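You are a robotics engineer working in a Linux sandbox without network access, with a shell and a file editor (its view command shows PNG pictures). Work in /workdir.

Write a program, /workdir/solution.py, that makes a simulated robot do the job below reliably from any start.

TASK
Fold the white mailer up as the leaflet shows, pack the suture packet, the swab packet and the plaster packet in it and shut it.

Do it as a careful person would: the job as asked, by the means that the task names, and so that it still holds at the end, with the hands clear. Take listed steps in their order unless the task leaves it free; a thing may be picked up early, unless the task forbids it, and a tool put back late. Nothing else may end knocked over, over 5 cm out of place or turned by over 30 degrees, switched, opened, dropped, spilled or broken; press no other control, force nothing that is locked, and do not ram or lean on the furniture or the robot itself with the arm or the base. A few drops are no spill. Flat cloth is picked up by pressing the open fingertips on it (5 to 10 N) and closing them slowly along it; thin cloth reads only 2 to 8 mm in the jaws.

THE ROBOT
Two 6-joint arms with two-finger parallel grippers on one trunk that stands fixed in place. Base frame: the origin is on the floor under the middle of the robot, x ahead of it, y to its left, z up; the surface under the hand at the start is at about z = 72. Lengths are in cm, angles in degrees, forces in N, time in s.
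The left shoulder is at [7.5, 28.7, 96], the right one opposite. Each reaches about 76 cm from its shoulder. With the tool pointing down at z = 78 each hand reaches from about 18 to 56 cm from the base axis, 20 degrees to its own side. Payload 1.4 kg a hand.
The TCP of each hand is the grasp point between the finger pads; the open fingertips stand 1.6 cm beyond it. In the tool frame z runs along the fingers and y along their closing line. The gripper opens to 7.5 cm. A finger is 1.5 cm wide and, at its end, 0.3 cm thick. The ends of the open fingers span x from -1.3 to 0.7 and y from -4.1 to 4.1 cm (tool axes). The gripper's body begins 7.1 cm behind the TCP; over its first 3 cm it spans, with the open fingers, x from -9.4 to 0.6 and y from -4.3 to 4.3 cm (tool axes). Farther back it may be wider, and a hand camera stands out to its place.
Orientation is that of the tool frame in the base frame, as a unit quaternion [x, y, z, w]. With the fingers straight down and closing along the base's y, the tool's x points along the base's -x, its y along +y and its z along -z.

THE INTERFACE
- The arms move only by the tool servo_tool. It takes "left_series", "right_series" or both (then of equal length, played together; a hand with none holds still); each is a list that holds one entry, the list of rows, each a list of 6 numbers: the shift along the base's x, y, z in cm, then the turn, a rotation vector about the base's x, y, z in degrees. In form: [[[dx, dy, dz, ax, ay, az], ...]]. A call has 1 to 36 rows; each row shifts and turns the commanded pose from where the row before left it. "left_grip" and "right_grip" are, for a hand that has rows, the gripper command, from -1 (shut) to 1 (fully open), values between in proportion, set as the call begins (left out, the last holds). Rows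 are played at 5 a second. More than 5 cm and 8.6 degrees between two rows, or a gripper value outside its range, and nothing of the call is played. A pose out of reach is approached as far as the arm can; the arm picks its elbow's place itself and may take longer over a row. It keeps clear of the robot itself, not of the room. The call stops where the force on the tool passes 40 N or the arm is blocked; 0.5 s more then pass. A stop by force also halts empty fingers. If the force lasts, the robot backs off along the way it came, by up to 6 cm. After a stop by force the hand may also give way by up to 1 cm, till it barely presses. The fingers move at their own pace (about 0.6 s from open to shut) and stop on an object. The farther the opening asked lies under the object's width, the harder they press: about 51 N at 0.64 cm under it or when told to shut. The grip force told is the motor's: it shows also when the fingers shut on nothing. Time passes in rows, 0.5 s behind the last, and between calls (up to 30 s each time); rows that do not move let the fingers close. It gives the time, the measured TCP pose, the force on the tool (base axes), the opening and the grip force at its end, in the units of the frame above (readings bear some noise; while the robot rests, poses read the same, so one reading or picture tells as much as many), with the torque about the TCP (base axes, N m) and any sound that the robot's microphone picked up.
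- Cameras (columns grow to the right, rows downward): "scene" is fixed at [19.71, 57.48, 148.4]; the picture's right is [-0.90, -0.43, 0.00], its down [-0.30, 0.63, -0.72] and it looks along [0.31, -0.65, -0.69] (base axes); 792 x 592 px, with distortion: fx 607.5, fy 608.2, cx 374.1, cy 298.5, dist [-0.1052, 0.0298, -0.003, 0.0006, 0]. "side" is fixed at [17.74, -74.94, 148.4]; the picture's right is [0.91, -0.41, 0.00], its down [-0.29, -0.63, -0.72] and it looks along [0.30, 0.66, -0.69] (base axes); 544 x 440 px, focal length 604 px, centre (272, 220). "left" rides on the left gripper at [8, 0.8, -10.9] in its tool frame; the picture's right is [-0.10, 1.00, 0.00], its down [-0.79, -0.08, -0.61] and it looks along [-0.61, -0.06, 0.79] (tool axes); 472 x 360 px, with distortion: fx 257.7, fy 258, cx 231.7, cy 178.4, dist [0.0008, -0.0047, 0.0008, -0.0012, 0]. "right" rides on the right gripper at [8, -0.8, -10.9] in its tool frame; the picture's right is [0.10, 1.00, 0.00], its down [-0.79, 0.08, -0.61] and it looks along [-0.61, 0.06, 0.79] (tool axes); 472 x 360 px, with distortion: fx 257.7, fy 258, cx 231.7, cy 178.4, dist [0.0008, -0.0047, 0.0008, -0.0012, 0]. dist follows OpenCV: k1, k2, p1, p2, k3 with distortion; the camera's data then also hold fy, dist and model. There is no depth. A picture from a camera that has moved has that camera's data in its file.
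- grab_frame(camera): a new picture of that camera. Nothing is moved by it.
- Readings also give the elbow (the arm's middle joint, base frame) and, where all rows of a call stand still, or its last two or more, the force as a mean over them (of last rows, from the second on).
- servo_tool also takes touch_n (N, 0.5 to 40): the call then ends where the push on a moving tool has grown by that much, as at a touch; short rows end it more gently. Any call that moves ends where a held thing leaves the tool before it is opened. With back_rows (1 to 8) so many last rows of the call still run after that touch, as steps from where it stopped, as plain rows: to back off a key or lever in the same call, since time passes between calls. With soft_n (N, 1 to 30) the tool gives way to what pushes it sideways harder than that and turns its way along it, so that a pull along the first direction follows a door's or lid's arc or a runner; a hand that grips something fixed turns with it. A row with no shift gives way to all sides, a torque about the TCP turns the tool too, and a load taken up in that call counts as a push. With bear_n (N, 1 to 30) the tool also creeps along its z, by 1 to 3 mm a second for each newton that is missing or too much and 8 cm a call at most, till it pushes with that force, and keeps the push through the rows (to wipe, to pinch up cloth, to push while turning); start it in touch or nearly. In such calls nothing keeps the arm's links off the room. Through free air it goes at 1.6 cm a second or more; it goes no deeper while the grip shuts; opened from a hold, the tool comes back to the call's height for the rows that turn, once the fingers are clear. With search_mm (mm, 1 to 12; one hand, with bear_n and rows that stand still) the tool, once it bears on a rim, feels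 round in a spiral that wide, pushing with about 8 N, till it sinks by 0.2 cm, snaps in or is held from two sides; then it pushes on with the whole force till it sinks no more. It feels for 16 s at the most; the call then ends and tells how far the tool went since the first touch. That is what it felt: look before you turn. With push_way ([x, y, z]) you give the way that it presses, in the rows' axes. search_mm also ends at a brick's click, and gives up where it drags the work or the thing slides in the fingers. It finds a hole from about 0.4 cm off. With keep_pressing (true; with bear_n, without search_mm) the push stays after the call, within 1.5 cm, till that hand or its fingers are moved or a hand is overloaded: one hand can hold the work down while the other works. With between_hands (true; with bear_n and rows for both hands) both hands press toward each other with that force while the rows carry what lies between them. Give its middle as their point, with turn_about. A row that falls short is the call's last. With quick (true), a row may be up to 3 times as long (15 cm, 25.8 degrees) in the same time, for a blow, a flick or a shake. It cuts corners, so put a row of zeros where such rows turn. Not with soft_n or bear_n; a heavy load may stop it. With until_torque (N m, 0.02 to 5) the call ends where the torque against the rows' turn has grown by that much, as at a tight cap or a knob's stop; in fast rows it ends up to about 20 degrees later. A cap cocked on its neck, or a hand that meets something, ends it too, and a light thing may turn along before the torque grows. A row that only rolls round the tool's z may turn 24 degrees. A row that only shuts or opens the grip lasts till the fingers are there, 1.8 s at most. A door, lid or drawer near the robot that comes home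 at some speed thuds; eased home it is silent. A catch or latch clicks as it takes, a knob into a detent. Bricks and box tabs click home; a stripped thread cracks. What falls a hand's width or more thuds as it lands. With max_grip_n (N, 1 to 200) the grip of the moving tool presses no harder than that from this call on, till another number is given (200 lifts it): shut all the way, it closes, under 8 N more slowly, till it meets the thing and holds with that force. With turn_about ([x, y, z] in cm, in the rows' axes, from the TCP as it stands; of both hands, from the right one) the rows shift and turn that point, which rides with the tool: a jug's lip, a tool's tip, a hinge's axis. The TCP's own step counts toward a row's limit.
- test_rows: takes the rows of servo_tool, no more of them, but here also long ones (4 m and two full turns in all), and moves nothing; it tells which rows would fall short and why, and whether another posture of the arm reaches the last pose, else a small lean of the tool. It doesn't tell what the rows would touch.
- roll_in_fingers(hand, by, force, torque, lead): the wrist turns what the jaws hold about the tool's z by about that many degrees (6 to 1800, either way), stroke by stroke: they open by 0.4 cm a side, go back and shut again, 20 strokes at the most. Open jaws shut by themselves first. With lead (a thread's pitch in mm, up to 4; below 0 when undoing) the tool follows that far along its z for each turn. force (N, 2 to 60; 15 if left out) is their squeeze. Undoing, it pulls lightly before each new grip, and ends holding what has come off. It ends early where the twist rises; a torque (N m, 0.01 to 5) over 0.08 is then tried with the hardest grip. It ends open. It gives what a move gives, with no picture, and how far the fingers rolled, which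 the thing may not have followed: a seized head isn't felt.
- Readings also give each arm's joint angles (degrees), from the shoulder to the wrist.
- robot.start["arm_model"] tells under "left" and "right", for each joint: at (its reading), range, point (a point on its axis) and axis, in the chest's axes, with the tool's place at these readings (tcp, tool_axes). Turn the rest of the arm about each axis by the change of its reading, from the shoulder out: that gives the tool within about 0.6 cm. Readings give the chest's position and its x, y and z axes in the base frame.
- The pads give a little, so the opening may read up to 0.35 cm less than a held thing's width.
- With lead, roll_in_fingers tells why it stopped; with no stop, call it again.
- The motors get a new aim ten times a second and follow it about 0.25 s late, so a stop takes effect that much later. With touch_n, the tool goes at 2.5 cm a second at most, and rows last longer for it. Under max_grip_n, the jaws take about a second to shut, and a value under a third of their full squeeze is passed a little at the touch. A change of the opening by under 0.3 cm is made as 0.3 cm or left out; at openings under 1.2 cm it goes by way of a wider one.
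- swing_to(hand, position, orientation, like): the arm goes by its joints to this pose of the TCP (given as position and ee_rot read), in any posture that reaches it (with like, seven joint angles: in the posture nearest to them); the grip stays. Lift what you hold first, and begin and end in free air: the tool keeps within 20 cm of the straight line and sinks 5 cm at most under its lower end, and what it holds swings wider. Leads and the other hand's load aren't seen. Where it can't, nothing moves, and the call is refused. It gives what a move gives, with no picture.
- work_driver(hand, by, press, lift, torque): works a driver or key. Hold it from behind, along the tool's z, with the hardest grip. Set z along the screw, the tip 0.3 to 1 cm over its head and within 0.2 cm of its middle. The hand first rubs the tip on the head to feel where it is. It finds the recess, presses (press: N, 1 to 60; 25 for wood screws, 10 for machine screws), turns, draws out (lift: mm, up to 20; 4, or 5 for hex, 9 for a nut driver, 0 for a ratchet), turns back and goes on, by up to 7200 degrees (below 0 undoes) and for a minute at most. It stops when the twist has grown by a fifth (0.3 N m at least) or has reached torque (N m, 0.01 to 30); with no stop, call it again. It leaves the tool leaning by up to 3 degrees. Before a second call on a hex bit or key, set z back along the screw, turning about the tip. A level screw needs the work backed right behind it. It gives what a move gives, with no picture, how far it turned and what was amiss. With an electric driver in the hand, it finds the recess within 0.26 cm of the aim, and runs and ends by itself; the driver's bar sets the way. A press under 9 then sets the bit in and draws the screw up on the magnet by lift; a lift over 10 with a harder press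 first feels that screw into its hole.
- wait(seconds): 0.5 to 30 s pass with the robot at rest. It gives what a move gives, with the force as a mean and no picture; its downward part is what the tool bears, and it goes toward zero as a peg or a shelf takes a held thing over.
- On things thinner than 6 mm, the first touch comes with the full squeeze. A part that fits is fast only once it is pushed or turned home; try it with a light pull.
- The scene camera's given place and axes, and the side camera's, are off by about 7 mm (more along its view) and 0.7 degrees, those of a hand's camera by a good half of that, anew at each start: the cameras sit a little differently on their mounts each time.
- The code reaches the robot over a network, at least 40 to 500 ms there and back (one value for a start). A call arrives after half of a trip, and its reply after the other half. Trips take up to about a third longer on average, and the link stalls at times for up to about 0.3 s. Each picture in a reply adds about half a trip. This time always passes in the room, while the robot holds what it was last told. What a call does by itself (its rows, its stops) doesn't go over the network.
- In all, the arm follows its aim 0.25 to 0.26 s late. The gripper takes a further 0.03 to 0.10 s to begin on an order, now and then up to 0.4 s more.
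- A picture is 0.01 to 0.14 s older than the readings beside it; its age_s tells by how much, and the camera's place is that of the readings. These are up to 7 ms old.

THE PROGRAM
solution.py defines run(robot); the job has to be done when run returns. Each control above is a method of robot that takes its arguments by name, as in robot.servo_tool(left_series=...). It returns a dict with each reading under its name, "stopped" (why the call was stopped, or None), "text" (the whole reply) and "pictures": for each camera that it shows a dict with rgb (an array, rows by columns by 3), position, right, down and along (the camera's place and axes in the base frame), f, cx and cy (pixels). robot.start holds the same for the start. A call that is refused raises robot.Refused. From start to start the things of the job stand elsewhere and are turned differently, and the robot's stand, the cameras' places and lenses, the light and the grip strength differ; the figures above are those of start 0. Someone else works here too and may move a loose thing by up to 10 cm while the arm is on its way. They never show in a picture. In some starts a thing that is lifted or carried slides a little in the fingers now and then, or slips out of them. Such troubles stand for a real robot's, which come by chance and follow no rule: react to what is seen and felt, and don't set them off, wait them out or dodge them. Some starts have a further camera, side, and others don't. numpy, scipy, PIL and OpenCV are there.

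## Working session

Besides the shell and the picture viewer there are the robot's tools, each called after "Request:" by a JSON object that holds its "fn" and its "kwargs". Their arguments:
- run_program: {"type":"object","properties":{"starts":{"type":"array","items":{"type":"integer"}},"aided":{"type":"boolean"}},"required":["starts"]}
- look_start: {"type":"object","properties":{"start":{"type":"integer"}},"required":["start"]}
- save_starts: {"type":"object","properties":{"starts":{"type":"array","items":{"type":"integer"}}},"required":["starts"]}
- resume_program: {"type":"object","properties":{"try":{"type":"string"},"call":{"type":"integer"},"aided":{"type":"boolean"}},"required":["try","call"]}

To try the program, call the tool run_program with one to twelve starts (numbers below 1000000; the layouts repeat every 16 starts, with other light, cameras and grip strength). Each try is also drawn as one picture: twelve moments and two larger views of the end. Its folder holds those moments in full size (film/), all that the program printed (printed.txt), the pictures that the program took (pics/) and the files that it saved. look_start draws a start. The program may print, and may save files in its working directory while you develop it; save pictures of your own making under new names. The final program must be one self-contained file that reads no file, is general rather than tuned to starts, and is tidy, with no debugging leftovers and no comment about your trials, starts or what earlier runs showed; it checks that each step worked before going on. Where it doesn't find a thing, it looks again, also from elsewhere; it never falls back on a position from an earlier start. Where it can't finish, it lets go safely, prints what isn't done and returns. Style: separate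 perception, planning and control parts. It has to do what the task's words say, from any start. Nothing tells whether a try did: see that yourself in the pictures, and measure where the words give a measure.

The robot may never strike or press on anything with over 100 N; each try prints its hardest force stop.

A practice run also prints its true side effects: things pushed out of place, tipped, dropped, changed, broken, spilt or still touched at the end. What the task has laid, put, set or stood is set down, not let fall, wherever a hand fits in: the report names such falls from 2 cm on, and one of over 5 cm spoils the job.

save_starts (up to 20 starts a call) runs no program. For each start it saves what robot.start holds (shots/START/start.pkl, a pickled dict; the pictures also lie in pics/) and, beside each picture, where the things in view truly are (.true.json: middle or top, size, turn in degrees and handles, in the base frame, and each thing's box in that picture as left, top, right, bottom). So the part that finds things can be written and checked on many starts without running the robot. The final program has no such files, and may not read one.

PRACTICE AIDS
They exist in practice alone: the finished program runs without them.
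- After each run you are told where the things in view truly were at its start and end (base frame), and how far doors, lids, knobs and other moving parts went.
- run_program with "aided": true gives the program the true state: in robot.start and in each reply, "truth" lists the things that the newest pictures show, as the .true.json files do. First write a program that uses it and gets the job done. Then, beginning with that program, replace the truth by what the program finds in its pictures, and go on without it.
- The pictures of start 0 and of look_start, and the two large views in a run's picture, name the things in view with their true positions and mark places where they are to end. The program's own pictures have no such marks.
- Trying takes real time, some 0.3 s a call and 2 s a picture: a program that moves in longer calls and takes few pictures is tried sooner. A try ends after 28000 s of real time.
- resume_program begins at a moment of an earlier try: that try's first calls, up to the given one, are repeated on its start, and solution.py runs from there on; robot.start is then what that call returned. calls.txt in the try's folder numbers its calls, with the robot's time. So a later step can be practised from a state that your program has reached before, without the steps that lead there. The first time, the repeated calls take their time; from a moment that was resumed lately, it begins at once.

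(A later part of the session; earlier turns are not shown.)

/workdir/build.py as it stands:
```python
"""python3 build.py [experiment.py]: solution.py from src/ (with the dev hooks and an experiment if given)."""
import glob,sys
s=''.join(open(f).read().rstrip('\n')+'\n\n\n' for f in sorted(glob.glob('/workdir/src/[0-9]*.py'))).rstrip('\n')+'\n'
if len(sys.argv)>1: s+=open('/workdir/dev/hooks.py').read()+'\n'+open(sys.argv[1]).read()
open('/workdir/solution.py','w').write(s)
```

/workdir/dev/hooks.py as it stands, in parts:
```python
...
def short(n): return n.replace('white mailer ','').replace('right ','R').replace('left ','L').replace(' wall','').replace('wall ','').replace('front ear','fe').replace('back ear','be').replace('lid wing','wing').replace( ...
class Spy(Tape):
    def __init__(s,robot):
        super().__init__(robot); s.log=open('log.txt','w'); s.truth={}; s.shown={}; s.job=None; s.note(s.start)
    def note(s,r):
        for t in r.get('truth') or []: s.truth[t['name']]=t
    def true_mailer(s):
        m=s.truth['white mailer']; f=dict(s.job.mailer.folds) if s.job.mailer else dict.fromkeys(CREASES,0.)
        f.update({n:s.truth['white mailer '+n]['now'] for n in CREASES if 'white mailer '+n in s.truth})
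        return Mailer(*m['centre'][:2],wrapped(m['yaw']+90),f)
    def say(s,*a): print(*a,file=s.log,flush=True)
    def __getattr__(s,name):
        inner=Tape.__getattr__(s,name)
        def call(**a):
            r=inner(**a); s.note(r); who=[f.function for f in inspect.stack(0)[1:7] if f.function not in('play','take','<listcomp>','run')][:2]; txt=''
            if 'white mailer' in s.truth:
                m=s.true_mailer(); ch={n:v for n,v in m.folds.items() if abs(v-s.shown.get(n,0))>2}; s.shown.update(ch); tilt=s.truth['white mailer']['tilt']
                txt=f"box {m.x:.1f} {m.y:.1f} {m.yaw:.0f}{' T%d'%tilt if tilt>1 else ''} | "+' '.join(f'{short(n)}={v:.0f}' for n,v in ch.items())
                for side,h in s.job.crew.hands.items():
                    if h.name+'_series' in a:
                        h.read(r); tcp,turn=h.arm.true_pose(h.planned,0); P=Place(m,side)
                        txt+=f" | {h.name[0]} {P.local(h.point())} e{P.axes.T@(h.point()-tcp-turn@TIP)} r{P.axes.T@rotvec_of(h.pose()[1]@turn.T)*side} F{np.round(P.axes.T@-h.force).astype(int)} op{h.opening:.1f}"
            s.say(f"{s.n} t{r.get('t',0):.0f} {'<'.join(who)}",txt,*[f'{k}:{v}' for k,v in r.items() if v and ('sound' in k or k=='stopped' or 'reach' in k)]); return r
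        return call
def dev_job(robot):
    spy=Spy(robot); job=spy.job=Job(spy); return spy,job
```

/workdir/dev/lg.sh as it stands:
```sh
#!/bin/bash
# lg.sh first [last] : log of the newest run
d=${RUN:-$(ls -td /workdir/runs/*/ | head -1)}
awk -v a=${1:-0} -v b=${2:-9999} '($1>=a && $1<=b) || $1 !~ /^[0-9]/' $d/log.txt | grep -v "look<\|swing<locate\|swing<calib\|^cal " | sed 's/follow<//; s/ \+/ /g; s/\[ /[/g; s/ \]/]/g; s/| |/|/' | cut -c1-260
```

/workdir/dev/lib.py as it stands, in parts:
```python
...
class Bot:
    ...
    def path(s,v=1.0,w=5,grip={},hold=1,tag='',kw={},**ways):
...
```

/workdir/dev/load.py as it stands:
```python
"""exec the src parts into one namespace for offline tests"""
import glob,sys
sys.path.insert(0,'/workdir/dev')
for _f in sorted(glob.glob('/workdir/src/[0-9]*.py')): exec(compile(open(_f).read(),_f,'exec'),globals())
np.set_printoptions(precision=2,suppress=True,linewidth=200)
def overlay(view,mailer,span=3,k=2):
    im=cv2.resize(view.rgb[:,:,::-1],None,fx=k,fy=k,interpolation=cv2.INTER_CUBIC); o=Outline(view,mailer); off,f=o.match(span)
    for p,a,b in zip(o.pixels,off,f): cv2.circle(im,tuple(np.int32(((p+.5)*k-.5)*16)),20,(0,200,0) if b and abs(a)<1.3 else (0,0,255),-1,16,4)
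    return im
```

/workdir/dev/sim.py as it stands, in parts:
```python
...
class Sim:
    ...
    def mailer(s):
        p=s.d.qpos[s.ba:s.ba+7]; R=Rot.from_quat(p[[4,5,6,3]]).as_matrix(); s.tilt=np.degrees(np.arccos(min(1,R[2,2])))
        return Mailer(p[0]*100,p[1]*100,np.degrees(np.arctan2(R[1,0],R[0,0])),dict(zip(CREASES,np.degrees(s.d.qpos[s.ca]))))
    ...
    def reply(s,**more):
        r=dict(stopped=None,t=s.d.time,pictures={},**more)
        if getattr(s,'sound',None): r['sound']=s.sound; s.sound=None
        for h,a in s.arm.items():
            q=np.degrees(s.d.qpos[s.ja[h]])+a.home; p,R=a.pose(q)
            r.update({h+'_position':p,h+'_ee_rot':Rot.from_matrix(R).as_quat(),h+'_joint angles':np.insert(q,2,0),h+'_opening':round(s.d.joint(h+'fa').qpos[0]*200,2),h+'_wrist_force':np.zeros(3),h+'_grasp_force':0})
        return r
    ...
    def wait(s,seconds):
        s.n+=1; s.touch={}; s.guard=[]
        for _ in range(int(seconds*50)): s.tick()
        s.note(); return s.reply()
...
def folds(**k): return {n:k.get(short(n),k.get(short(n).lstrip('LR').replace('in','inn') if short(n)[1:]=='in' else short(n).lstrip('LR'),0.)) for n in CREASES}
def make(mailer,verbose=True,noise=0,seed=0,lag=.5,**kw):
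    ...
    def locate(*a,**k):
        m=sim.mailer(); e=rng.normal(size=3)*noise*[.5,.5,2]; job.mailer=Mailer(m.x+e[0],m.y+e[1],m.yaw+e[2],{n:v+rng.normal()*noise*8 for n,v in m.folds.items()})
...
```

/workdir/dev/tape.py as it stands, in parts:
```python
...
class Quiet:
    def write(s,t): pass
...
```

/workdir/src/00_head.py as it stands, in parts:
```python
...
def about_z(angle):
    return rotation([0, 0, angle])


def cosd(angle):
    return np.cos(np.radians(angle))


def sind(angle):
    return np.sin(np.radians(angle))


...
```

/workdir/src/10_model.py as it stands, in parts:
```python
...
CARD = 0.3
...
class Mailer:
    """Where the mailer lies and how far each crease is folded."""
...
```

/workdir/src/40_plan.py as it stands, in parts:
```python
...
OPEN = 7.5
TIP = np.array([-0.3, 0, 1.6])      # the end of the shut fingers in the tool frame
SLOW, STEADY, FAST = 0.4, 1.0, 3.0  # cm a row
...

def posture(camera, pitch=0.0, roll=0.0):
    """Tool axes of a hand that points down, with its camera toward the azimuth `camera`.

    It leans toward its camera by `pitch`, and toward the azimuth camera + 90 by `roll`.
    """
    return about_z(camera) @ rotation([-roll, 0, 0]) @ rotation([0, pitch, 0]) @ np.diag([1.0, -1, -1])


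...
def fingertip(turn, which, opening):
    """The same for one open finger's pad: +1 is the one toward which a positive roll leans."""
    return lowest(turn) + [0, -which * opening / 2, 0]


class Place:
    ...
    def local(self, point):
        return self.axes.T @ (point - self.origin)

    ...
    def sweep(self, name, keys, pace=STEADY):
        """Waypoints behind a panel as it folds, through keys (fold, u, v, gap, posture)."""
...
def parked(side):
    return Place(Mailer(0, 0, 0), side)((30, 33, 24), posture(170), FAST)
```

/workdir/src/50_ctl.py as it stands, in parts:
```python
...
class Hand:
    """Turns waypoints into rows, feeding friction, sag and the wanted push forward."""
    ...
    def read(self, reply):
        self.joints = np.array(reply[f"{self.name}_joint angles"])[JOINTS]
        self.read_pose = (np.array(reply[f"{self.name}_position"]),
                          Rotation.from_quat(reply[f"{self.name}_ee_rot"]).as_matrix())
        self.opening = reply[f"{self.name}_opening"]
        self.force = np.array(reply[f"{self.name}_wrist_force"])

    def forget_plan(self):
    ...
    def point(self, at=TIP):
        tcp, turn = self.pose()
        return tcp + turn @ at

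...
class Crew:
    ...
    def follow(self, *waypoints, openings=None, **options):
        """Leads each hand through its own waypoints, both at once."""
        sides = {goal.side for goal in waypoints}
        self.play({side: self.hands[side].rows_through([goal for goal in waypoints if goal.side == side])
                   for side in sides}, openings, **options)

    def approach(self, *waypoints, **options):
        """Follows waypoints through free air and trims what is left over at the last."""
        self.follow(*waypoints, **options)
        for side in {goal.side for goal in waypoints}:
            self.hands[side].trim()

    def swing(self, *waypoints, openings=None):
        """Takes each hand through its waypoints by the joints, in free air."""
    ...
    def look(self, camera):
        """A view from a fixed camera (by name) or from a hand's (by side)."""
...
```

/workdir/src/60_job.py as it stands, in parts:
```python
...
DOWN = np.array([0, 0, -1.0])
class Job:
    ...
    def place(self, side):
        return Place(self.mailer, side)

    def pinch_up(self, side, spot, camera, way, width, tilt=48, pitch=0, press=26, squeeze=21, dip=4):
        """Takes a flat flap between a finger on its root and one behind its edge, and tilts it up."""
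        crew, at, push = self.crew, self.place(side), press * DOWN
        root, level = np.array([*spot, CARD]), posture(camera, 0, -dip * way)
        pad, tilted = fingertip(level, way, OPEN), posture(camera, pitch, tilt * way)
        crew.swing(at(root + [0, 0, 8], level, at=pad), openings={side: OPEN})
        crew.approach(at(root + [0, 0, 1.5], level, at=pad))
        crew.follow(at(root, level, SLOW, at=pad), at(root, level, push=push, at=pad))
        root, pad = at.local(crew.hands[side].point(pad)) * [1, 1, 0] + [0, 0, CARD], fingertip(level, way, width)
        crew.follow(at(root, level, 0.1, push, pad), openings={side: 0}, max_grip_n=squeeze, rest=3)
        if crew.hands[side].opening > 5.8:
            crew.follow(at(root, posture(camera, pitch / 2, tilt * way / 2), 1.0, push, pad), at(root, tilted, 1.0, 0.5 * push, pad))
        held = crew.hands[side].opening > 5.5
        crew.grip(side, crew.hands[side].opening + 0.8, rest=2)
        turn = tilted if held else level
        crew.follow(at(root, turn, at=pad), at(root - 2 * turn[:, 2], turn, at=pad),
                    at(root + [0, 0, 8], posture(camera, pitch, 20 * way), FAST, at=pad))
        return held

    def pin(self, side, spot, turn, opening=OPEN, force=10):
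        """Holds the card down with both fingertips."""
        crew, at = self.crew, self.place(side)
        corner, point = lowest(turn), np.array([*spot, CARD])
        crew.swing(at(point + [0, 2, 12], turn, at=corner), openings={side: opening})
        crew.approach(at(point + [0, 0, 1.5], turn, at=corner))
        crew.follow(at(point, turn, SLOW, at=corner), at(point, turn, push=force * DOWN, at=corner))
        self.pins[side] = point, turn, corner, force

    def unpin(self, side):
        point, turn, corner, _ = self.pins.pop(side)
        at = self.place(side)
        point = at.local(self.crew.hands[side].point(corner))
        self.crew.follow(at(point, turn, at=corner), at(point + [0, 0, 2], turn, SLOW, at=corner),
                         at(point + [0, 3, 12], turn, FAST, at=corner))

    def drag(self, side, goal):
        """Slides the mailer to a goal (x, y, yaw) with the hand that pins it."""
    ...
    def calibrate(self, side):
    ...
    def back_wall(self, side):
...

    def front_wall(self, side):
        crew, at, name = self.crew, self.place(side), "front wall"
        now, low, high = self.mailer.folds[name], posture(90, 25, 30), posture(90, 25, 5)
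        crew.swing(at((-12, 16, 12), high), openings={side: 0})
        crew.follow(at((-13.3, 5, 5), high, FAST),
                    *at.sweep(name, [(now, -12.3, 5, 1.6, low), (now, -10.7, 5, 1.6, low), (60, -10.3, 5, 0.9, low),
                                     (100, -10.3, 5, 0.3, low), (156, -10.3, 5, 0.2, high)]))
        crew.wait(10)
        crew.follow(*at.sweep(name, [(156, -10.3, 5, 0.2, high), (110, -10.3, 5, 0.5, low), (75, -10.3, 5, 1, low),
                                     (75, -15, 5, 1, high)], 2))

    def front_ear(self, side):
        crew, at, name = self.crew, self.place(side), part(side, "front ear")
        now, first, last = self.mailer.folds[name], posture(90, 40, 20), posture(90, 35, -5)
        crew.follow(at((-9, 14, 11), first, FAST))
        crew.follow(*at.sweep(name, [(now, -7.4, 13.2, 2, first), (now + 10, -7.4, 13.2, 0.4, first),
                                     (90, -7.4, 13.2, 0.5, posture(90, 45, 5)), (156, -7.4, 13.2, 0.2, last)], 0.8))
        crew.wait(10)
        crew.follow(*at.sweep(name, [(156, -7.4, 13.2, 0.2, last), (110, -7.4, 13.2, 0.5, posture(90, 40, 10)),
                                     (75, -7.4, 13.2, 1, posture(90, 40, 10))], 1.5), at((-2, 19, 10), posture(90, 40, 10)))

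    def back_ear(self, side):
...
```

```bash
cd /workdir && dev/lg.sh 41 | grep -v "swing<\|approach\|unpin" | sed 's/ r\[[^]]*\]//'
```

```text
43 t120 pin box 36.0 1.5 0 | r [-0.1 17.9 0.9] e[-0.1 -0.2 0.3] F[2 -2 -16] op7.5
47 t130 pinch_up box 36.0 1.5 0 | l [-8.5 7.4 -0.3] e[-0.2 0.9 -0.3] F[0 0 -28] op7.5
48 t133 pinch_up box 36.0 1.5 0 | l [-8.3 7.4 -0.3] e[-0.1 0. -0.3] F[0 3 -20] op7.0
49 t137 pinch_up box 36.0 1.5 0 | front=8 | l [-6.5 7. 1.6] e[0.6 -0.4 -1.3] F[3 0 -8] op2.1
50 t139 grip<pinch_up box 36.0 1.5 0 | l [-6.7 7. 1.9] e[0.4 -0.4 -1.] F[2 1 -8] op2.9
51 t144 pinch_up box 36.0 1.5 0 | l [-7.9 7.3 9.5] e[0.1 -0. 0.] F[4 -2 -1] op3.0
59 t161 pinch_up box 36.0 1.5 0 | l [-8.6 7.4 -0.3] e[-0.2 0.9 -0.3] F[0 -1 -28] op7.5
60 t165 pinch_up box 36.0 1.5 0 | l [-8.4 7.3 -0.2] e[-0.1 -0.1 -0.3] F[2 2 -21] op6.5
61 t170 pinch_up box 36.0 1.5 0 | front=73 | l [-7.2 6.4 3.9] e[-0. -1. 1.1] F[-1 3 -17] op3.8
62 t171 grip<pinch_up box 36.2 1.5 0 | front=67 | l [-7.4 6.5 3.4] e[0. -0.9 0.6] F[-1 3 -12] op4.8
63 t176 pinch_up box 36.2 1.5 0 | front=35 | l [-8.1 7.3 9.4] e[0.2 -0.1 -0.] F[3 -2 0] op4.6
71 t193 pinch_up box 36.2 1.5 0 | l [7.8 10.9 0.] e[-0.2 0.1 0.] F[5 0 -28] op7.4
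72 t196 pinch_up box 36.3 1.6 -1 | l [7.6 11. 0.] e[0.4 0. -0.] F[-3 3 -22] op6.7
73 t200 pinch_up box 36.0 1.6 0 | back=3 | l [5.3 11.1 0.6] e[-1.3 0.3 -2.2] F[-3 1 -5] op0.3
74 t202 grip<pinch_up box 36.0 1.6 0 | l [5.5 11.2 0.8] e[-1.1 0.3 -2.1] F[-2 1 -6] op1.1
75 t207 pinch_up box 36.3 1.7 -1 | l [7. 11. 9.2] e[-0. 0.1 -0.2] F[-3 2 0] op1.1
83 t223 pinch_up box 36.3 1.7 -1 | l [7.5 11.3 0.1] e[-0.6 0.5 0.1] F[7 0 -28] op7.4
84 t227 pinch_up box 36.4 1.7 -1 | l [7.8 11.3 0.] e[0.7 0.1 -0.] F[-4 2 -23] op6.4
85 t231 pinch_up box 35.8 1.7 1 | back=49 Lbe=9 | l [7.2 11.1 2.3] e[0.3 0.1 -0.5] F[-6 0 -8] op5.5
86 t232 grip<pinch_up box 35.8 1.7 1 | back=12 Lbe=-0 | l [7.5 11.1 2.7] e[0.5 0.1 -0.2] F[-5 0 -8] op6.2
87 t235 pinch_up box 35.8 1.7 1 | l [8. 11.1 9.5] e[0.1 0.2 -0.] F[4 -3 0] op6.3
93 t253 back_wall box 35.8 1.7 1 T6 | back=31 lid=3 Rout=3 | l [20.3 6.5 10.5] e[29.5 0.2 3.5] F[-4 0 2] op0.0
94 t261 back_wall box 35.8 1.7 1 | lid=8 Rout=-0 | l [-5.5 6.1 13.] e[3.7 -0.2 6.] F[-3 1 1] op0.0
95 t264 back_wall box 35.8 1.7 1 | lid=26 Rbe=-4 | l [-9.1 6.2 7.3] e[0.1 -0.1 0.3] F[-1 -1 -4] op0.0
96 t274 wait<back_wall box 35.8 1.7 1 | 
97 t281 back_wall box 35.8 1.7 1 | back=82 lid=13 Rbe=-1 | l [9.6 17.1 17.6] e[-0.1 0.1 0.1] F[5 1 1] op0.0
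106 t307 pin box 35.8 1.1 1 | l [-1.1 0.7 0.5] e[-0.1 0.1 -0.] F[1 -1 -13] op7.5
107 t310 drag box 41.2 -0.4 0 | back=77 | l [-0.2 0.3 0.5] e[-1. -0.1 0.] F[5 -3 -5] op7.5
115 t332 pin box 41.2 -0.4 0 | r [-0.1 17.9 0.9] e[-0.1 -0.2 0.3] F[0 -2 -16] op7.5
117 t342 front_wall box 47.3 -1.6 -17 | front=48 | l [-10.4 4.1 2.] e[-1.7 0.3 -0.5] F[6 -2 -2] op0.0
118 t353 wait<front_wall box 47.5 -1.7 -18 | 
119 t357 front_wall box 47.5 -1.7 -18 | front=35 | l [-16. 1.1 9.2] e[0.4 -0.2 0.1] F[3 0 0] op0.0
124 t366 front_ear box 47.5 -1.7 -18 | l [-9. 14. 10.9] e[-0. -0. -0.1] F[3 2 -1] op7.5
125 t374 front_ear box 47.2 -1.7 -17 T3 | Lfe=103 Rout=2 | l [-4.8 8.7 2.8] e[0.7 3.2 -0.1] F[5 -8 -2] op7.5
126 t385 wait<front_ear box 46.9 -1.6 -16 T3 | 
127 t391 front_ear box 46.9 -1.5 -16 | Lfe=60 Rout=0 | l [-0.7 19. 10.3] e[0. -0. 0.3] F[6 2 -1] op7.5
```

```bash
cd /workdir && cat > dev/peek.py <<'E'
"""peek.py run first last side: raw readings"""
import sys; sys.path.insert(0,'/workdir/dev')
from load import *
from tape import load as tl
T=tl(sys.argv[1]); h=sys.argv[4]
for n in range(int(sys.argv[2]),int(sys.argv[3])+1):
    k,a,r=T[n]
    if h+'_position' not in r: continue
    R=Rotation.from_quat(r[h+'_ee_rot']).as_matrix()
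    print(n,k,(np.array(r[h+'_position'])+R@TIP).round(2),'y-axis',R[:,1].round(3),'F',r[h+'_wrist_force'],'T',r[h+'_ft_torque'],r[h+'_opening'],r[h+'_grasp_force'])
E
python3 dev/peek.py 028_start3 114 127 right; python3 dev/peek.py 028_start3 116 119 left;  python3 dev/peek.py 028_start3 47 50 left; python3 dev/peek.py 028_start3 59 62 left; python3 dev/peek.py 028_start3 105 108 left
```

```text
114 servo_tool [ 41.38 -18.25  73.88] y-axis [-1.   -0.03  0.04] F [0.8, -0.2, 1.7] T [-0.07, 0.02, 0.05] 7.51 0.0
115 servo_tool [ 41.22 -18.29  72.39] y-axis [-1.   -0.04  0.04] F [-0.4, -1.6, 15.9] T [0.0, -0.39, -0.04] 7.48 0.0
116 servo_tool [ 41.21 -18.28  72.38] y-axis [-1.   -0.04  0.03] F [-1.7, -2.0, 15.6] T [-0.02, -0.36, -0.1] 7.48 0.1
117 servo_tool [ 41.75 -18.09  72.36] y-axis [-1.   -0.02  0.02] F [0.6, -0.8, 12.9] T [0.01, 0.33, -0.09] 7.48 0.1
118 wait [ 41.75 -18.09  72.35] y-axis [-1.   -0.01  0.02] F [0.8, -1.6, 14.7] T [0.0, 0.36, -0.03] 7.48 0.2
119 servo_tool [ 41.74 -18.08  72.35] y-axis [-1.   -0.02  0.03] F [1.4, -1.9, 13.9] T [0.06, 0.39, -0.04] 7.48 0.0
120 servo_tool [ 41.74 -18.08  72.35] y-axis [-1.   -0.02  0.03] F [1.5, -0.5, 13.4] T [0.06, 0.39, 0.02] 7.48 0.0
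122 servo_tool [ 41.74 -18.08  72.35] y-axis [-1.   -0.02  0.03] F [1.6, -2.7, 14.3] T [0.04, 0.38, 0.06] 7.48 0.1
124 servo_tool [ 41.74 -18.08  72.36] y-axis [-1.   -0.02  0.02] F [1.5, -1.8, 13.5] T [0.03, 0.35, -0.03] 7.48 0.1
125 servo_tool [ 41.7  -18.1   72.36] y-axis [-1.   -0.02  0.02] F [1.9, -3.1, 17.0] T [0.07, 0.41, 0.28] 7.48 0.0
126 wait [ 41.63 -18.15  72.35] y-axis [-1.   -0.02  0.03] F [0.9, -2.5, 15.7] T [0.06, 0.3, 0.19] 7.48 0.1
127 servo_tool [ 41.61 -18.15  72.36] y-axis [-1.   -0.03  0.02] F [1.5, -1.7, 14.7] T [0.06, 0.36, 0.13] 7.48 0.1
116 servo_tool [29.06 15.79 84.32] y-axis [1.   0.07 0.06] F [2.7, 1.2, -0.3] T [0.08, 0.04, 0.07] 0.0 35.2
117 servo_tool [38.46  5.66 74.21] y-axis [1.   0.07 0.01] F [-5.6, 3.3, 1.9] T [0.0, -0.09, 0.03] 0.0 35.0
118 wait [38.57  5.66 74.16] y-axis [1.   0.07 0.01] F [-4.7, 1.8, 0.9] T [0.06, -0.04, 0.02] 0.0 35.4
119 servo_tool [32.55  4.61 81.41] y-axis [0.99 0.07 0.08] F [-2.4, 1.2, -0.1] T [0.01, -0.05, 0.03] 0.0 35.0
47 servo_tool [26.69  8.58 71.91] y-axis [1.   0.07 0.06] F [0.5, -0.4, 27.7] T [-0.07, -1.04, -0.05] 7.51 0.0
48 servo_tool [27.06  8.7  72.02] y-axis [0.99 0.07 0.07] F [-0.1, -3.0, 19.8] T [0.11, -0.91, 0.13] 6.99 17.7
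49 servo_tool [29.45  8.95 73.68] y-axis [ 0.69  0.04 -0.73] F [-2.9, -0.3, 8.2] T [0.0, -0.01, 0.0] 2.13 0.0
50 servo_tool [29.2   8.97 73.93] y-axis [ 0.67  0.04 -0.74] F [-1.6, -0.9, 8.5] T [-0.02, -0.03, -0.03] 2.92 0.1
59 servo_tool [26.63  8.68 71.89] y-axis [1.   0.07 0.06] F [0.0, 1.4, 27.8] T [-0.02, -1.03, -0.08] 7.51 0.0
60 servo_tool [26.99  8.69 72.05] y-axis [1.   0.07 0.06] F [-1.8, -2.5, 20.9] T [0.14, -0.86, 0.14] 6.51 19.8
61 servo_tool [28.72  8.43 75.99] y-axis [ 0.64  0.06 -0.77] F [0.7, -2.7, 17.2] T [0.12, -0.44, -0.1] 3.81 12.3
62 servo_tool [28.78  8.54 75.51] y-axis [ 0.64  0.05 -0.76] F [0.9, -2.6, 11.6] T [0.06, -0.21, 0.04] 4.78 7.0
105 servo_tool [34.54  1.72 74.11] y-axis [-0.09  1.   -0.01] F [-0.4, 1.0, 1.4] T [0.01, 0.06, -0.04] 7.51 0.0
106 servo_tool [34.56  1.59 72.69] y-axis [-0.09  1.   -0.01] F [-0.9, 1.3, 13.1] T [-0.38, 0.03, -0.08] 7.48 0.0
107 servo_tool [41.09 -0.11 72.75] y-axis [-0.06  1.   -0.01] F [-5.2, 2.6, 5.0] T [-0.04, -0.03, 0.0] 7.51 0.1
108 servo_tool [41.31  2.71 84.99] y-axis [-0.07  1.   -0.02] F [-1.1, -0.5, -1.3] T [-0.05, -0.07, 0.03] 7.51 0.0
```

```bash
cd /workdir && python3 - <<'E'
s=open('src/60_job.py').read()
a=s.index('    def front_wall'); b=s.index('    def front_ear')
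s=s[:a]+'''    def front_wall(self, side, v=-3):
        crew, at, name = self.crew, self.place(side), "front wall"
        now, low, high = self.mailer.folds[name], posture(90, 25, 30), posture(90, 25, 5)
        crew.swing(at((-12, 12, 12), high), openings={side: 0})
        crew.follow(at((-13.3, v, 7), high, FAST),
                    *at.sweep(name, [(now, -12.3, v, 1.6, low), (now, -10.7, v, 1.2, low), (now + 25, -10.5, v, 0.7, low),
                                     (100, -10.3, v, 0.3, low), (156, -10.3, v, 0.2, high)]))
        crew.wait(10)
        crew.follow(*at.sweep(name, [(156, -10.3, v, 0.2, high), (110, -10.3, v, 0.5, low), (75, -10.3, v, 1, low),
                                     (75, -15, v, 1, high)], 2))

'''+s[b:]
s=s.replace("opening=OPEN, force=10","opening=OPEN, force=22")
s=s.replace('crew.follow(at((-9, 14, 11), first, FAST))','crew.follow(at((-9, 14, 11), first, FAST), openings={side: 0})')
open('src/60_job.py','w').write(s)
E
cat > tmp/t1.py <<'E'
import sys; sys.path.insert(0,'/workdir/dev')
from sim import *
for x,v in((41,-3),(39,-3),(41,2.5)):
    sim,job=make(Mailer(x,0,0,folds(front=30,back=78)))
    try:
        job.pin(-1,(0,15.5),posture(90,38)); job.front_wall(1,v)
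    except Trouble as e: print(e)
E
python3 tmp/t1.py
```

```text
1 t5 box 41.0 -0.0 -0.0 | back=74 |  
3 t10 box 41.0 0.0 0.0 |  | r.fa0>Rout:12.4 r.fb0>Rout:13.4 
4 t14 box 41.0 0.0 0.0 |  | r.fa0>Rout:13.5 r.fb0>Rout:13.6 
5 t21 box 41.5 -0.1 -1.3 | front=145 | r.fa0>Rout:16.4 r.fb0>Rout:14.0 l.fa1>front:48.6 l.fa0>front:46.1 GUARD 0.9 motor beam 
6 t31 box 41.6 -0.1 -1.4 |  | l.fa0>front:3.6 r.fa0>Rout:15.1 r.fb0>Rout:11.5 
7 t35 box 41.6 -0.1 -1.4 | front=80 | l.fa0>front:3.6 r.fa0>Rout:15.1 r.fb0>Rout:11.8 
1 t5 box 39.0 -0.0 -0.0 | back=74 |  
3 t10 box 39.0 0.0 0.0 |  | r.fa0>Rout:12.3 r.fb0>Rout:13.5 
4 t13 box 39.0 0.0 0.0 |  | r.fa0>Rout:13.5 r.fb0>Rout:13.7 
5 t21 box 39.1 0.0 -0.1 | front=146 Lfe=-2 Rfe=-2 | r.fa0>Rout:14.0 r.fb0>Rout:14.0 l.fa1>front:3.4 l.fa0>front:5.4 GUARD 0.0 motor beam 
6 t31 box 39.1 0.0 -0.2 |  | l.fa0>front:4.3 r.fa0>Rout:14.5 r.fb0>Rout:12.3 
7 t34 box 39.1 0.0 -0.2 | front=81 Lfe=-0 Rfe=-0 | l.fa0>front:4.3 r.fa0>Rout:14.5 r.fb0>Rout:12.7 
1 t5 box 41.0 -0.0 -0.0 | back=74 |  
3 t10 box 41.0 0.0 0.0 |  | r.fa0>Rout:12.4 r.fb0>Rout:13.4 
4 t14 box 41.0 0.0 0.0 |  | r.fa0>Rout:13.5 r.fb0>Rout:13.6 
5 t21 box 41.1 0.0 -0.3 | front=146 Lfe=-2 Rfe=-2 | r.fa0>Rout:13.6 r.fb0>Rout:14.8 l.fa1>front:3.8 l.fa0>front:5.6 GUARD 2.3 motor beam 
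6 t31 box 41.1 0.0 -0.3 |  | l.fa0>front:4.6 r.fa0>Rout:14.1 r.fb0>Rout:12.5 
7 t35 box 41.1 0.0 -0.4 | front=81 Lfe=-0 Rfe=-0 | l.fa0>front:4.6 r.fa0>Rout:14.1 r.fb0>Rout:12.8 
```

```bash
cd /workdir && python3 - <<'E'
s=open('src/60_job.py').read()
a=s.index('    def pinch_up'); b=s.index('    def pin(self')
s=s[:a]+'''    def pinch_fold(self, side, crease, camera, way, length, now, tilt=48, pitch=0, most_inset=2.0, hold=8):
        """Straddles a flap, one finger on the card inside its crease and one behind its edge, and rolls it up."""
        crew, at, hand = self.crew, self.place(side), self.crew.hands[side]
        inward = way * about_z(camera)[:, 1]
        inset = np.clip(OPEN - 0.45 - length * cosd(now) - CARD * sind(now), 0, most_inset)
        root, flat = np.array([*crease, CARD]) + inset * inward, now < 5

        def pressing(share, opening, force=24, pace=STEADY, dip=0):
            turn = posture(camera, share * pitch, way * (share * tilt - dip))
            return at(root, turn, pace, force * DOWN, fingertip(turn, way, opening))

        first = pressing(0, OPEN, 0, SLOW, dip=4 if flat else -1)
        crew.swing(raised(first, 8), openings={side: OPEN})
        crew.approach(raised(first, 1.5))
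        crew.follow(first, replace(first, push=24 * DOWN))
        root[:2] = at.local(hand.point(first.at))[:2]
        crew.follow(pressing(0, OPEN - 0.6, pace=0.1, dip=4 if flat else -1), openings={side: 0}, max_grip_n=19 if flat else 9, rest=3)
        if now < 20:
            crew.follow(pressing(0.5, hand.opening - 0.3), pressing(1, hand.opening - 0.8, 16))
        else:
            for share in (0.17, 0.33, 0.5, 0.67, 0.83, 1, 1, 1, 1, 1):
                narrower = max(hand.opening - 0.9, 0)
                crew.follow(pressing(share, narrower + 0.2, 24 - 8 * share), openings={side: narrower}, max_grip_n=12)
        held = hand.squeeze > 3
        if held and hand.opening < 3:
            crew.wait(hold)
        for share in (0.8, 0.5, 0.2):
            wider = min(hand.opening + 2, OPEN)
            crew.follow(pressing(share, wider, 8, 2), openings={side: wider}, max_grip_n=200)
        crew.follow(pressing(0.1, OPEN, 0), raised(pressing(0.1, OPEN, 0, 2), 9), openings={side: OPEN})
        return held

'''+s[b:]
open('src/60_job.py','w').write(s)
s=open('src/40_plan.py').read()
s=s.replace('''def posture(camera''','''def raised(goal, height):
    return replace(goal, point=goal.point + [0, 0, height])


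def posture(camera''')
open('src/40_plan.py','w').write(s)
s=open('src/50_ctl.py').read()
s=s.replace('''        self.force = np.array(reply[f"{self.name}_wrist_force"])
''','''        self.squeeze = reply[f"{self.name}_grasp_force"]
        self.force = np.array(reply[f"{self.name}_wrist_force"])
''')
open('src/50_ctl.py','w').write(s)
s=open('dev/sim.py').read()
s=s.replace("h+'_grasp_force':0","h+'_grasp_force':max(0,-s.d.actuator(h+'g').force[0]/2)")
open('dev/sim.py','w').write(s)
E
cat > tmp/t1.py <<'E'
import sys; sys.path.insert(0,'/workdir/dev')
from sim import *
sim,job=make(Mailer(36,0,0,folds(front=8,back=5)))
try:
    for i in range(2):
        job.locate(); job.pinch_fold(1,(-5.4,5.5),90,-1,6.3,job.mailer.folds['front wall'],48,20)
except Trouble as e: print(e)
E
python3 tmp/t1.py
```

```text
1 t4 box 36.0 -0.0 0.0 | back=3 |  
3 t11 box 36.0 -0.0 0.0 |  | l.fa0>floor:27.7 
4 t13 box 36.0 -0.0 0.0 |  | l.fa0>floor:27.1 l.fb0>front:9.7 
5 t16 box 36.3 -0.0 -0.4 | front=60 | l.fa0>floor:24.7 l.fb0>front:15.9 l.fa0>front:13.3 
6 t17 box 35.4 0.2 2.3 | front=32 | l.fb0>front:12.6 l.fa0>front:9.0 
7 t19 box 35.4 0.2 2.3 | front=29 | l.fa0>front:9.9 
8 t20 box 35.4 0.2 2.2 | front=26 | l.fa0>front:11.9 
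9 t22 box 35.7 0.2 1.7 | front=41 | l.fa0>front:9.8 l.fa0>floor:0.5 
12 t30 box 35.7 0.2 1.7 |  | l.fa0>floor:26.0 
13 t32 box 35.7 0.2 1.7 | front=43 | l.fa0>floor:27.5 l.fb1>front:12.7 
14 t33 box 36.0 0.2 1.4 | front=45 | l.fa0>floor:24.2 l.fb1>front:26.9 
15 t35 box 36.1 0.2 1.4 | front=57 | l.fa0>floor:17.2 l.fb1>front:19.6 l.fa0>front:7.8 
16 t36 box 36.1 0.2 1.4 | front=69 | l.fa0>floor:8.2 l.fa0>front:12.9 l.fb1>front:24.2 
17 t37 box 36.1 0.2 1.4 | front=84 | l.fa0>front:10.7 l.fb1>front:25.8 l.fb2>front:11.4 
18 t39 box 36.3 0.2 1.3 | front=108 | l.fb1>front:11.6 l.fb2>front:12.8 l.fa0>floor:18.0 
19 t40 box 36.3 0.2 1.3 | front=125 | l.fa0>floor:15.9 l.fb2>front:6.5 l.fb1>front:2.8 
20 t41 box 36.3 0.2 1.3 | front=134 | l.fa0>floor:16.0 l.fb2>front:3.0 l.fb1>front:0.8 
21 t42 box 36.3 0.2 1.3 | front=140 | l.fa2>front:2.4 l.fb0>front:12.5 l.fb1>front:5.7 
22 t43 box 36.3 0.2 1.3 |  | l.fa1>front:2.9 l.fa2>front:5.1 l.fb0>front:10.1 l.fb1>front:7.3 l.fb2>front:3.3 
23 t44 box 36.3 0.2 1.3 |  | l.fa1>front:2.9 l.fa2>front:3.0 l.fb0>front:10.1 l.fb1>front:7.3 l.fb2>front:2.9 
24 t52 box 36.3 0.2 1.4 |  | l.fa1>front:2.8 l.fa2>front:3.1 l.fb0>front:9.9 l.fb1>front:7.2 l.fb2>front:3.0 
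25 t53 box 36.3 0.2 1.4 | front=114 | l.fa0>floor:12.8 l.fb1>front:6.1 l.fb2>front:0.9 
26 t54 box 36.3 0.2 1.4 | front=81 | l.fa0>floor:8.3 l.fb1>front:6.8 
27 t55 box 36.3 0.2 1.4 | front=78 | l.fa0>floor:9.4 
28 t58 box 36.5 0.3 0.7 TILT2 |  | l.fa0>floor:7.3 
```

```bash
cd /workdir && python3 - <<'E'
s=open('src/60_job.py').read()
s=s.replace("pressing(share, narrower + 0.2, 24 - 8 * share)","pressing(share, max(hand.opening - 0.5, 0), 24 - 8 * share)")
a=s.index("        for share in (0.8, 0.5, 0.2):"); b=s.index("        return held")
s=s[:a]+'''        for share, force in ((0.9, 5), (0.7, 2), (0.4, 0)):
            wider = min(hand.opening + 2, OPEN)
            crew.follow(pressing(share, wider, force, 2), openings={side: wider}, max_grip_n=200)
            root += 0.3 * inward
        crew.follow(raised(pressing(0.2, OPEN, 0), 1.5), raised(pressing(0.1, OPEN, 0, 2), 9), openings={side: OPEN})
'''+s[b:]
open('src/60_job.py','w').write(s)
E
cat > tmp/t1.py <<'E'
import sys; sys.path.insert(0,'/workdir/dev')
from sim import *
sim,job=make(Mailer(36,0,0,folds(front=8,back=0)))
try:
    for i in range(2):
        job.locate(); job.pinch_fold(1,(-5.4,5.5),90,-1,6.3,job.mailer.folds['front wall'],48,20)
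    job.locate(); job.pin(-1,(0,15.5),posture(90,38)); job.pinch_fold(1,(5.4,10.8),90,1,6.0,0,44,0)
except Trouble as e: print(e)
E
python3 tmp/t1.py | cut -c1-200
```

```text
3 t11 box 36.0 -0.0 0.0 |  | l.fa0>floor:27.6 
4 t13 box 36.0 -0.0 0.0 |  | l.fa0>floor:27.2 l.fb0>front:9.7 
5 t16 box 36.3 -0.0 -0.4 | front=60 | l.fa0>floor:24.7 l.fb0>front:15.9 l.fa0>front:13.0 
6 t17 box 35.7 0.2 2.0 | front=41 | l.fb0>front:13.4 l.fa0>front:15.7 l.fa0>floor:5.2 
7 t19 box 36.2 0.1 1.4 |  | l.fa0>floor:3.9 
8 t20 box 36.6 -0.0 0.9 |  | l.fa0>floor:0.8 
12 t30 box 36.6 -0.0 0.9 |  | l.fa0>floor:25.9 
13 t32 box 36.6 -0.0 0.9 | front=44 | l.fa0>floor:24.7 l.fb1>front:13.0 
14 t33 box 37.0 0.0 0.5 |  | l.fa0>floor:24.1 l.fb1>front:19.3 
15 t34 box 37.1 0.0 0.5 | front=55 | l.fa0>floor:17.2 l.fb1>front:21.5 l.fa0>front:14.6 
16 t36 box 37.1 0.0 0.5 | front=68 | l.fa0>floor:7.1 l.fa0>front:13.8 l.fb1>front:23.5 
17 t37 box 37.1 0.0 0.5 | front=81 | l.fa0>front:11.3 l.fb1>front:23.9 
18 t38 box 37.2 0.0 0.5 | front=106 | l.fa0>front:6.2 l.fb1>front:25.0 l.fb2>front:12.5 l.fa0>floor:11.2 
19 t40 box 37.2 0.0 0.5 | front=122 | l.fa0>floor:14.8 l.fb2>front:9.7 l.fb1>front:1.1 
20 t40 box 37.2 0.0 0.5 | front=132 | l.fa0>floor:16.0 l.fb2>front:2.9 
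21 t41 box 37.2 0.0 0.5 | front=139 | l.fa0>floor:7.6 l.fb0>front:14.8 l.fb1>front:0.2 
22 t42 box 37.2 0.0 0.5 |  | l.fa1>front:3.3 l.fa2>front:4.8 l.fb0>front:10.9 l.fb1>front:7.6 l.fb2>front:2.7 
23 t43 box 37.2 0.0 0.5 |  | l.fa1>front:3.1 l.fa2>front:3.1 l.fb0>front:11.1 l.fb1>front:7.7 l.fb2>front:2.4 
24 t51 box 37.2 0.0 0.5 |  | l.fa1>front:2.8 l.fa2>front:3.2 l.fb0>front:10.5 l.fb1>front:7.4 l.fb2>front:2.6 
25 t52 box 37.2 0.0 0.5 | front=119 | l.fa0>floor:11.6 l.fb1>front:3.2 l.fb2>front:0.6 
26 t54 box 37.2 0.0 0.5 | front=93 | l.fa0>floor:3.4 l.fb1>front:3.3 
27 t55 box 37.3 0.1 0.4 | front=78 | l.fa0>floor:2.1 
31 t67 box 37.5 0.1 0.1 |  | r.fa0>Rout:12.2 r.fb0>Rout:13.5 
32 t69 box 37.5 0.1 0.1 |  | r.fa0>Rout:13.5 r.fb0>Rout:13.7 
33 t73 box 37.5 0.1 0.1 |  | r.fa0>Rout:13.7 r.fb0>Rout:13.6 
34 t76 box 37.5 0.1 0.1 |  | r.fa0>Rout:13.9 r.fb0>Rout:13.3 l.fa0>table:27.1 
35 t78 box 37.7 0.1 -0.4 |  | l.fa0>Lbe:19.2 l.fb0>Lout:30.7 r.fa0>Rout:10.3 r.fb0>Rout:21.7 
36 t81 box 37.3 0.1 0.9 | back=44 Lbe=-3 | l.fa0>Lbe:26.0 l.fb0>Lout:35.7 r.fa0>Rout:37.0 r.fb0>Rout:28.3 l.fb0>Lbe:47.1 
37 t83 box 37.1 0.2 1.4 | back=15 Lbe=8 | l.fa0>Lbe:55.5 l.fb0>Lbe:54.3 l.fb0>Lout:29.7 r.fa0>Rout:19.4 r.fb0>Rout:11.8 
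38 t84 box 37.0 0.2 1.7 | Lbe=4 | l.fb0>Lbe:4.0 l.fb0>Lout:7.3 r.fa0>Rout:17.2 r.fb0>Rout:9.8 r.fb0>Rtop:3.1 
39 t85 box 37.0 0.2 1.9 | Lbe=-0 | l.fb0>Lbe:1.2 l.fb0>Lout:3.0 r.fa0>Rout:15.5 r.fb0>Rout:8.1 r.fb0>Rtop:9.6 
40 t87 box 36.9 0.2 2.1 |  | l.fb0>Lout:2.5 r.fa0>Rout:29.5 r.fb0>Rout:1.3 r.fb0>Rtop:20.5 l.fa0>Lwing:0.5 
```

```bash
cd /workdir && python3 - <<'E'
s=open('dev/hooks.py').read()
a=s.index("                        txt+=f\" | {h.name[0]}"); b=s.index("            s.say(f\"{s.n} t")
s=s[:a]+'''                        at=getattr(h,'at',TIP); at=at if abs(at[1])<.01 else np.array([at[0],np.sign(at[1])*h.opening/2,at[2]])
                        txt+=f" | {h.name[0]} {P.local(h.point(at))} F{np.round(P.axes.T@-h.force).astype(int)} op{h.opening:.1f}"+(f" g{h.squeeze:.0f}" if h.squeeze>1 and h.opening>.05 else '')
'''+s[b:]
s=s.replace("class Spy(Tape):","""_rtj=Hand.rows_to_joints
def _spy_rtj(self,q,at=TIP,push=np.zeros(3)): self.at=at; return _rtj(self,q,at,push)
Hand.rows_to_joints=_spy_rtj
class Spy(Tape):""")
open('dev/hooks.py','w').write(s)
E
cat > dev/e1.py <<'E'
def run(robot):
    spy,job=dev_job(robot); crew=job.crew
    def locate(side=None):
        if side:
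            at=job.place(side)
            for p,t in(((0,21,15),posture(90,15)),((-4,20,16),posture(135,10))): crew.swing(at(p,t),openings={side:OPEN}); crew.look(side)
        job.mailer=spy.true_mailer()
    PIN=(0,15.5),posture(90,38)
    try:
        locate(); crew.swing(parked(1),parked(-1))
        for side in(1,-1): spy.say('cal',job.calibrate(side),crew.hands[side].arm.errors)
        job.pin(1,(0,0),posture(180),force=10); job.drag(1,np.array([37,0,0.])); job.unpin(1); locate(1)
        for k in range(5):
            now=job.mailer.folds['front wall']
            if now>70: break
            crew.swing(job.place(1)((-8,8,14),posture(90,25))); job.pinch_fold(1,(-5.4,5.5),90,-1,6.3,now,48,20); locate()
        locate(1); job.pin(-1,*PIN); locate()
        for k in range(4):
            now=job.mailer.folds['back wall']
            if now>8: break
            crew.swing(job.place(1)((8,13,14),posture(90,30))); job.pinch_fold(1,(5.4,10.8),90,1,6.0,now,42,0); locate()
        locate(1); job.back_wall(1); locate(1); job.unpin(-1); crew.swing(parked(-1))
        job.pin(1,(-1.5,0),posture(180,20),force=12); job.drag(1,np.array([43,0,0.])); job.unpin(1); locate(1); job.pin(-1,*PIN); locate()
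        job.front_ear(1); locate(); job.back_ear(1); locate(1)
        job.unpin(-1); job.pin(1,*PIN); locate(-1)
        crew.swing(job.place(-1)((-6,17,13),posture(90,40,20)),openings={-1:0}); job.front_ear(-1); locate(); job.back_ear(-1); locate(-1)
    except Trouble as e: print('TROUBLE',e)
E
python3 build.py dev/e1.py; echo "021_start3 40" > dev/resume.txt
```

```text
(no output)
```

Request:
{"fn": "resume_program", "kwargs": {"try": "runs/021_start3", "call": 40, "aided": true}}

```text
start 3: the program ran to its end; ended at 191 s after 31 calls; force stops 0; side effects: kit box is still touched; kit box front is still touched; picture: runs/029_start3/film.png
truly, at the start (base frame, cm): white mailer middle [35.3, 5.6, 72.1], turned -92.0 degrees; suture packet middle [37.5, 37.2, 72.8], turned 17.0 degrees; white mailer inside top [35.7, 5.6, 72.3], turned -92.0 degrees; swab packet middle [58.9, 28.5, 72.8], turned -123.0 degrees; plaster packet middle [42.7, -40.2, 72.8], turned -45.0 degrees; suture hank middle [33.8, 58.1, 75.7], turned -90.0 degrees; suture hank middle [33.8, 55.1, 75.7], turned -90.0 degrees; suture hank middle [33.8, 61.1, 75.7], turned -90.0 degrees; suture hank middle [33.8, 52.1, 75.7], turned -90.0 degrees; suture hank middle [33.8, 49.1, 75.7], turned -90.0 degrees; suture hank middle [33.8, 46.1, 75.7], turned -90.0 degrees; hank block middle [33.8, 53.5, 73.4], turned -90.0 degrees; white mailer right front ear middle [26.6, -5.5, 72.1], turned to -0.0 degrees (shut 90.0, open 0.0); domed lid middle [48.3, 55.0, 75.5], turned -90.0 degrees; white mailer right outer wall middle [34.9, -6.9, 72.1], turned to -0.0 degrees (shut 90.0, open 0.0); white mailer right wall top middle [34.8, -10.4, 72.1], turned to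 0.0 degrees (shut 90.0, open 0.0)
truly, at the end (base frame, cm): white mailer middle [36.5, 1.4, 72.1], turned -92.0 degrees; suture packet middle [37.5, 37.2, 72.8], turned 17.0 degrees; white mailer inside top [36.9, 1.4, 72.3], turned -92.0 degrees; swab packet middle [58.9, 28.5, 72.8], turned -123.0 degrees; plaster packet middle [42.7, -40.2, 72.8], turned -45.0 degrees; white mailer left front ear middle [32.1, 13.0, 75.1], turned to 0.0 degrees (shut 90.0, open 0.0); white mailer front wall middle [31.8, 1.6, 75.2], turned to 102.9 degrees (shut 90.0, open 0.0); white mailer left outer wall middle [36.9, 13.9, 72.2], turned to 0.2 degrees (shut 90.0, open 0.0); white mailer left wall top middle [37.0, 17.4, 72.2], turned to -0.0 degrees (shut 90.0, open 0.0); white mailer left inner wall middle [37.1, 20.8, 72.2], turned to -0.0 degrees (shut 90.0, open 0.0); white mailer left back ear middle [45.2, 12.5, 72.2], turned to 0.0 degrees (shut 90.0, open 0.0); white mailer back wall middle [45.0, 1.2, 72.1], turned to -0.0 degrees (shut 90.0, open 0.0); white mailer right front ear middle [31.4, -9.8, 75.1], turned to 0.0 degrees (shut 90.0, open 0.0); white mailer right outer wall middle [36.1, -11.1, 72.2], turned to 0.1 degrees (shut 90.0, open 0.0); white mailer right back ear middle [44.5, -10.2, 72.2], turned to 0.0 degrees (shut 90.0, open 0.0); white mailer left lid wing middle [53.8, 11.4, 72.2], turned to 0.1 degrees (shut 90.0, open 0.0)
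truly, parts that move: white mailer right front ear turns from 90 (shut) to 0 (open) degrees: -0 at the start, -0 to -0 on the way, 0 at the end; white mailer right outer wall turns from 90 (shut) to 0 (open) degrees: -0 at the start, -0 to 0.1 on the way, 0.1 at the end; white mailer right wall top turns from 90 (shut) to 0 (open) degrees: 0 at the start, 0 to 0 on the way, -0 at the end; white mailer left inner wall turns from 90 (shut) to 0 (open) degrees: -0 at the start, -0 to -0 on the way, -0 at the end; white mailer left wall top turns from 90 (shut) to 0 (open) degrees: -0 at the start, -0 to -0 on the way, -0 at the end; white mailer left outer wall turns from 90 (shut) to 0 (open) degrees: 0 at the start, 0 to 0.2 on the way, 0.2 at the end; white mailer left front ear turns from 90 (shut) to 0 (open) degrees: 0 at the start, 0 to 0 on the way, 0 at the end; white mailer left back ear turns from 90 (shut) to 0 (open) degrees: 0 at the start, 0 to 0 on the way, 0 at the end
TAPE DIFFERS at call 34
TROUBLE stopped in row 4 (left hand): the held thing left the tool; the commanded pose is now the measured one
```

```bash
cd /workdir && dev/lg.sh 41 | grep -v "swing<\|approach\|unpin" | sed 's/pinch_fold/pf/'
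```

```text
44 t124 pf box 36.0 1.5 0 | l [-4.9 6.2 0.1] F[-1 0 -27] op7.5
45 t127 pf box 35.9 1.4 0 | l [-4.8 6.3 0.1] F[1 3 -18] op7.0 g15
46 t131 pf box 35.9 1.4 0 | front=8 | l [-5.1 6.2 0.7] F[2 0 -14] op3.3
47 t133 pf box 35.9 1.5 0 | l [-5. 6.2 0.6] F[-4 1 -5] op5.3
48 t134 pf box 35.9 1.5 0 | l [-5. 6.2 0.5] F[-3 2 -1] op7.3
49 t136 pf box 36.0 1.5 0 | l [-4.9 6.2 0.3] F[-3 2 1] op7.3
50 t138 pf box 36.0 1.5 0 | l [-4. 6.3 9.4] F[-2 0 2] op7.3
54 t151 pf box 36.0 1.5 0 | l [-4.9 6.1 0.1] F[1 -1 -25] op7.3
55 t153 pf box 36.0 1.4 0 | l [-4.9 6.2 0.1] F[0 3 -20] op6.8 g8
56 t157 pf box 36.3 1.4 0 | front=59 | l [-5.7 6. 0.8] F[3 0 -16] op5.7 g13
57 t159 pf box 36.1 1.4 -1 | front=26 | l [-5.4 6.1 0.6] F[-4 2 -3] op7.5
58 t160 pf box 36.1 1.4 -1 | l [-5.3 6.1 0.5] F[-3 2 -1] op7.5
59 t162 pf box 36.3 1.4 -2 | l [-5.2 6.2 0.3] F[-3 3 1] op7.5
60 t164 pf box 36.3 1.4 -2 | l [-4.2 6.1 9.4] F[0 -1 1] op7.5
64 t177 pf box 36.3 1.4 -2 | l [-4.4 6.3 0.] F[0 0 -27] op7.5
65 t180 pf box 36.3 1.4 -2 | l [-4.4 6.2 0.1] F[-1 3 -19] op6.8 g10
66 t181 pf box 36.3 1.4 -2 | front=40 | l [-4.5 6.2 0.2] F[2 0 -23] op6.4 g9
67 t183 pf box 36.3 1.4 -2 | front=52 | l [-4.7 6.2 0.2] F[2 1 -21] op6.0 g8
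68 t185 pf box 36.3 1.4 -2 | front=64 | l [-5.2 6.2 0.3] F[3 1 -20] op5.2 g6
69 t186 pf box 36.5 1.4 -2 | front=73 | l [-5.7 5.9 0.5] F[4 1 -18] op4.7 g8
70 t188 pf box 36.5 1.4 -2 | front=84 | l [-5.6 5.7 0.8] F[4 1 -17] op4.4 g8
71 t190 pf box 36.5 1.4 -2 | front=103 | l [-5.6 5.4 1.1] F[-2 1 -4] op3.6 stopped:stopped in row 4 (left hand): the held thing left the tool; the commanded pose is now the measured one
```

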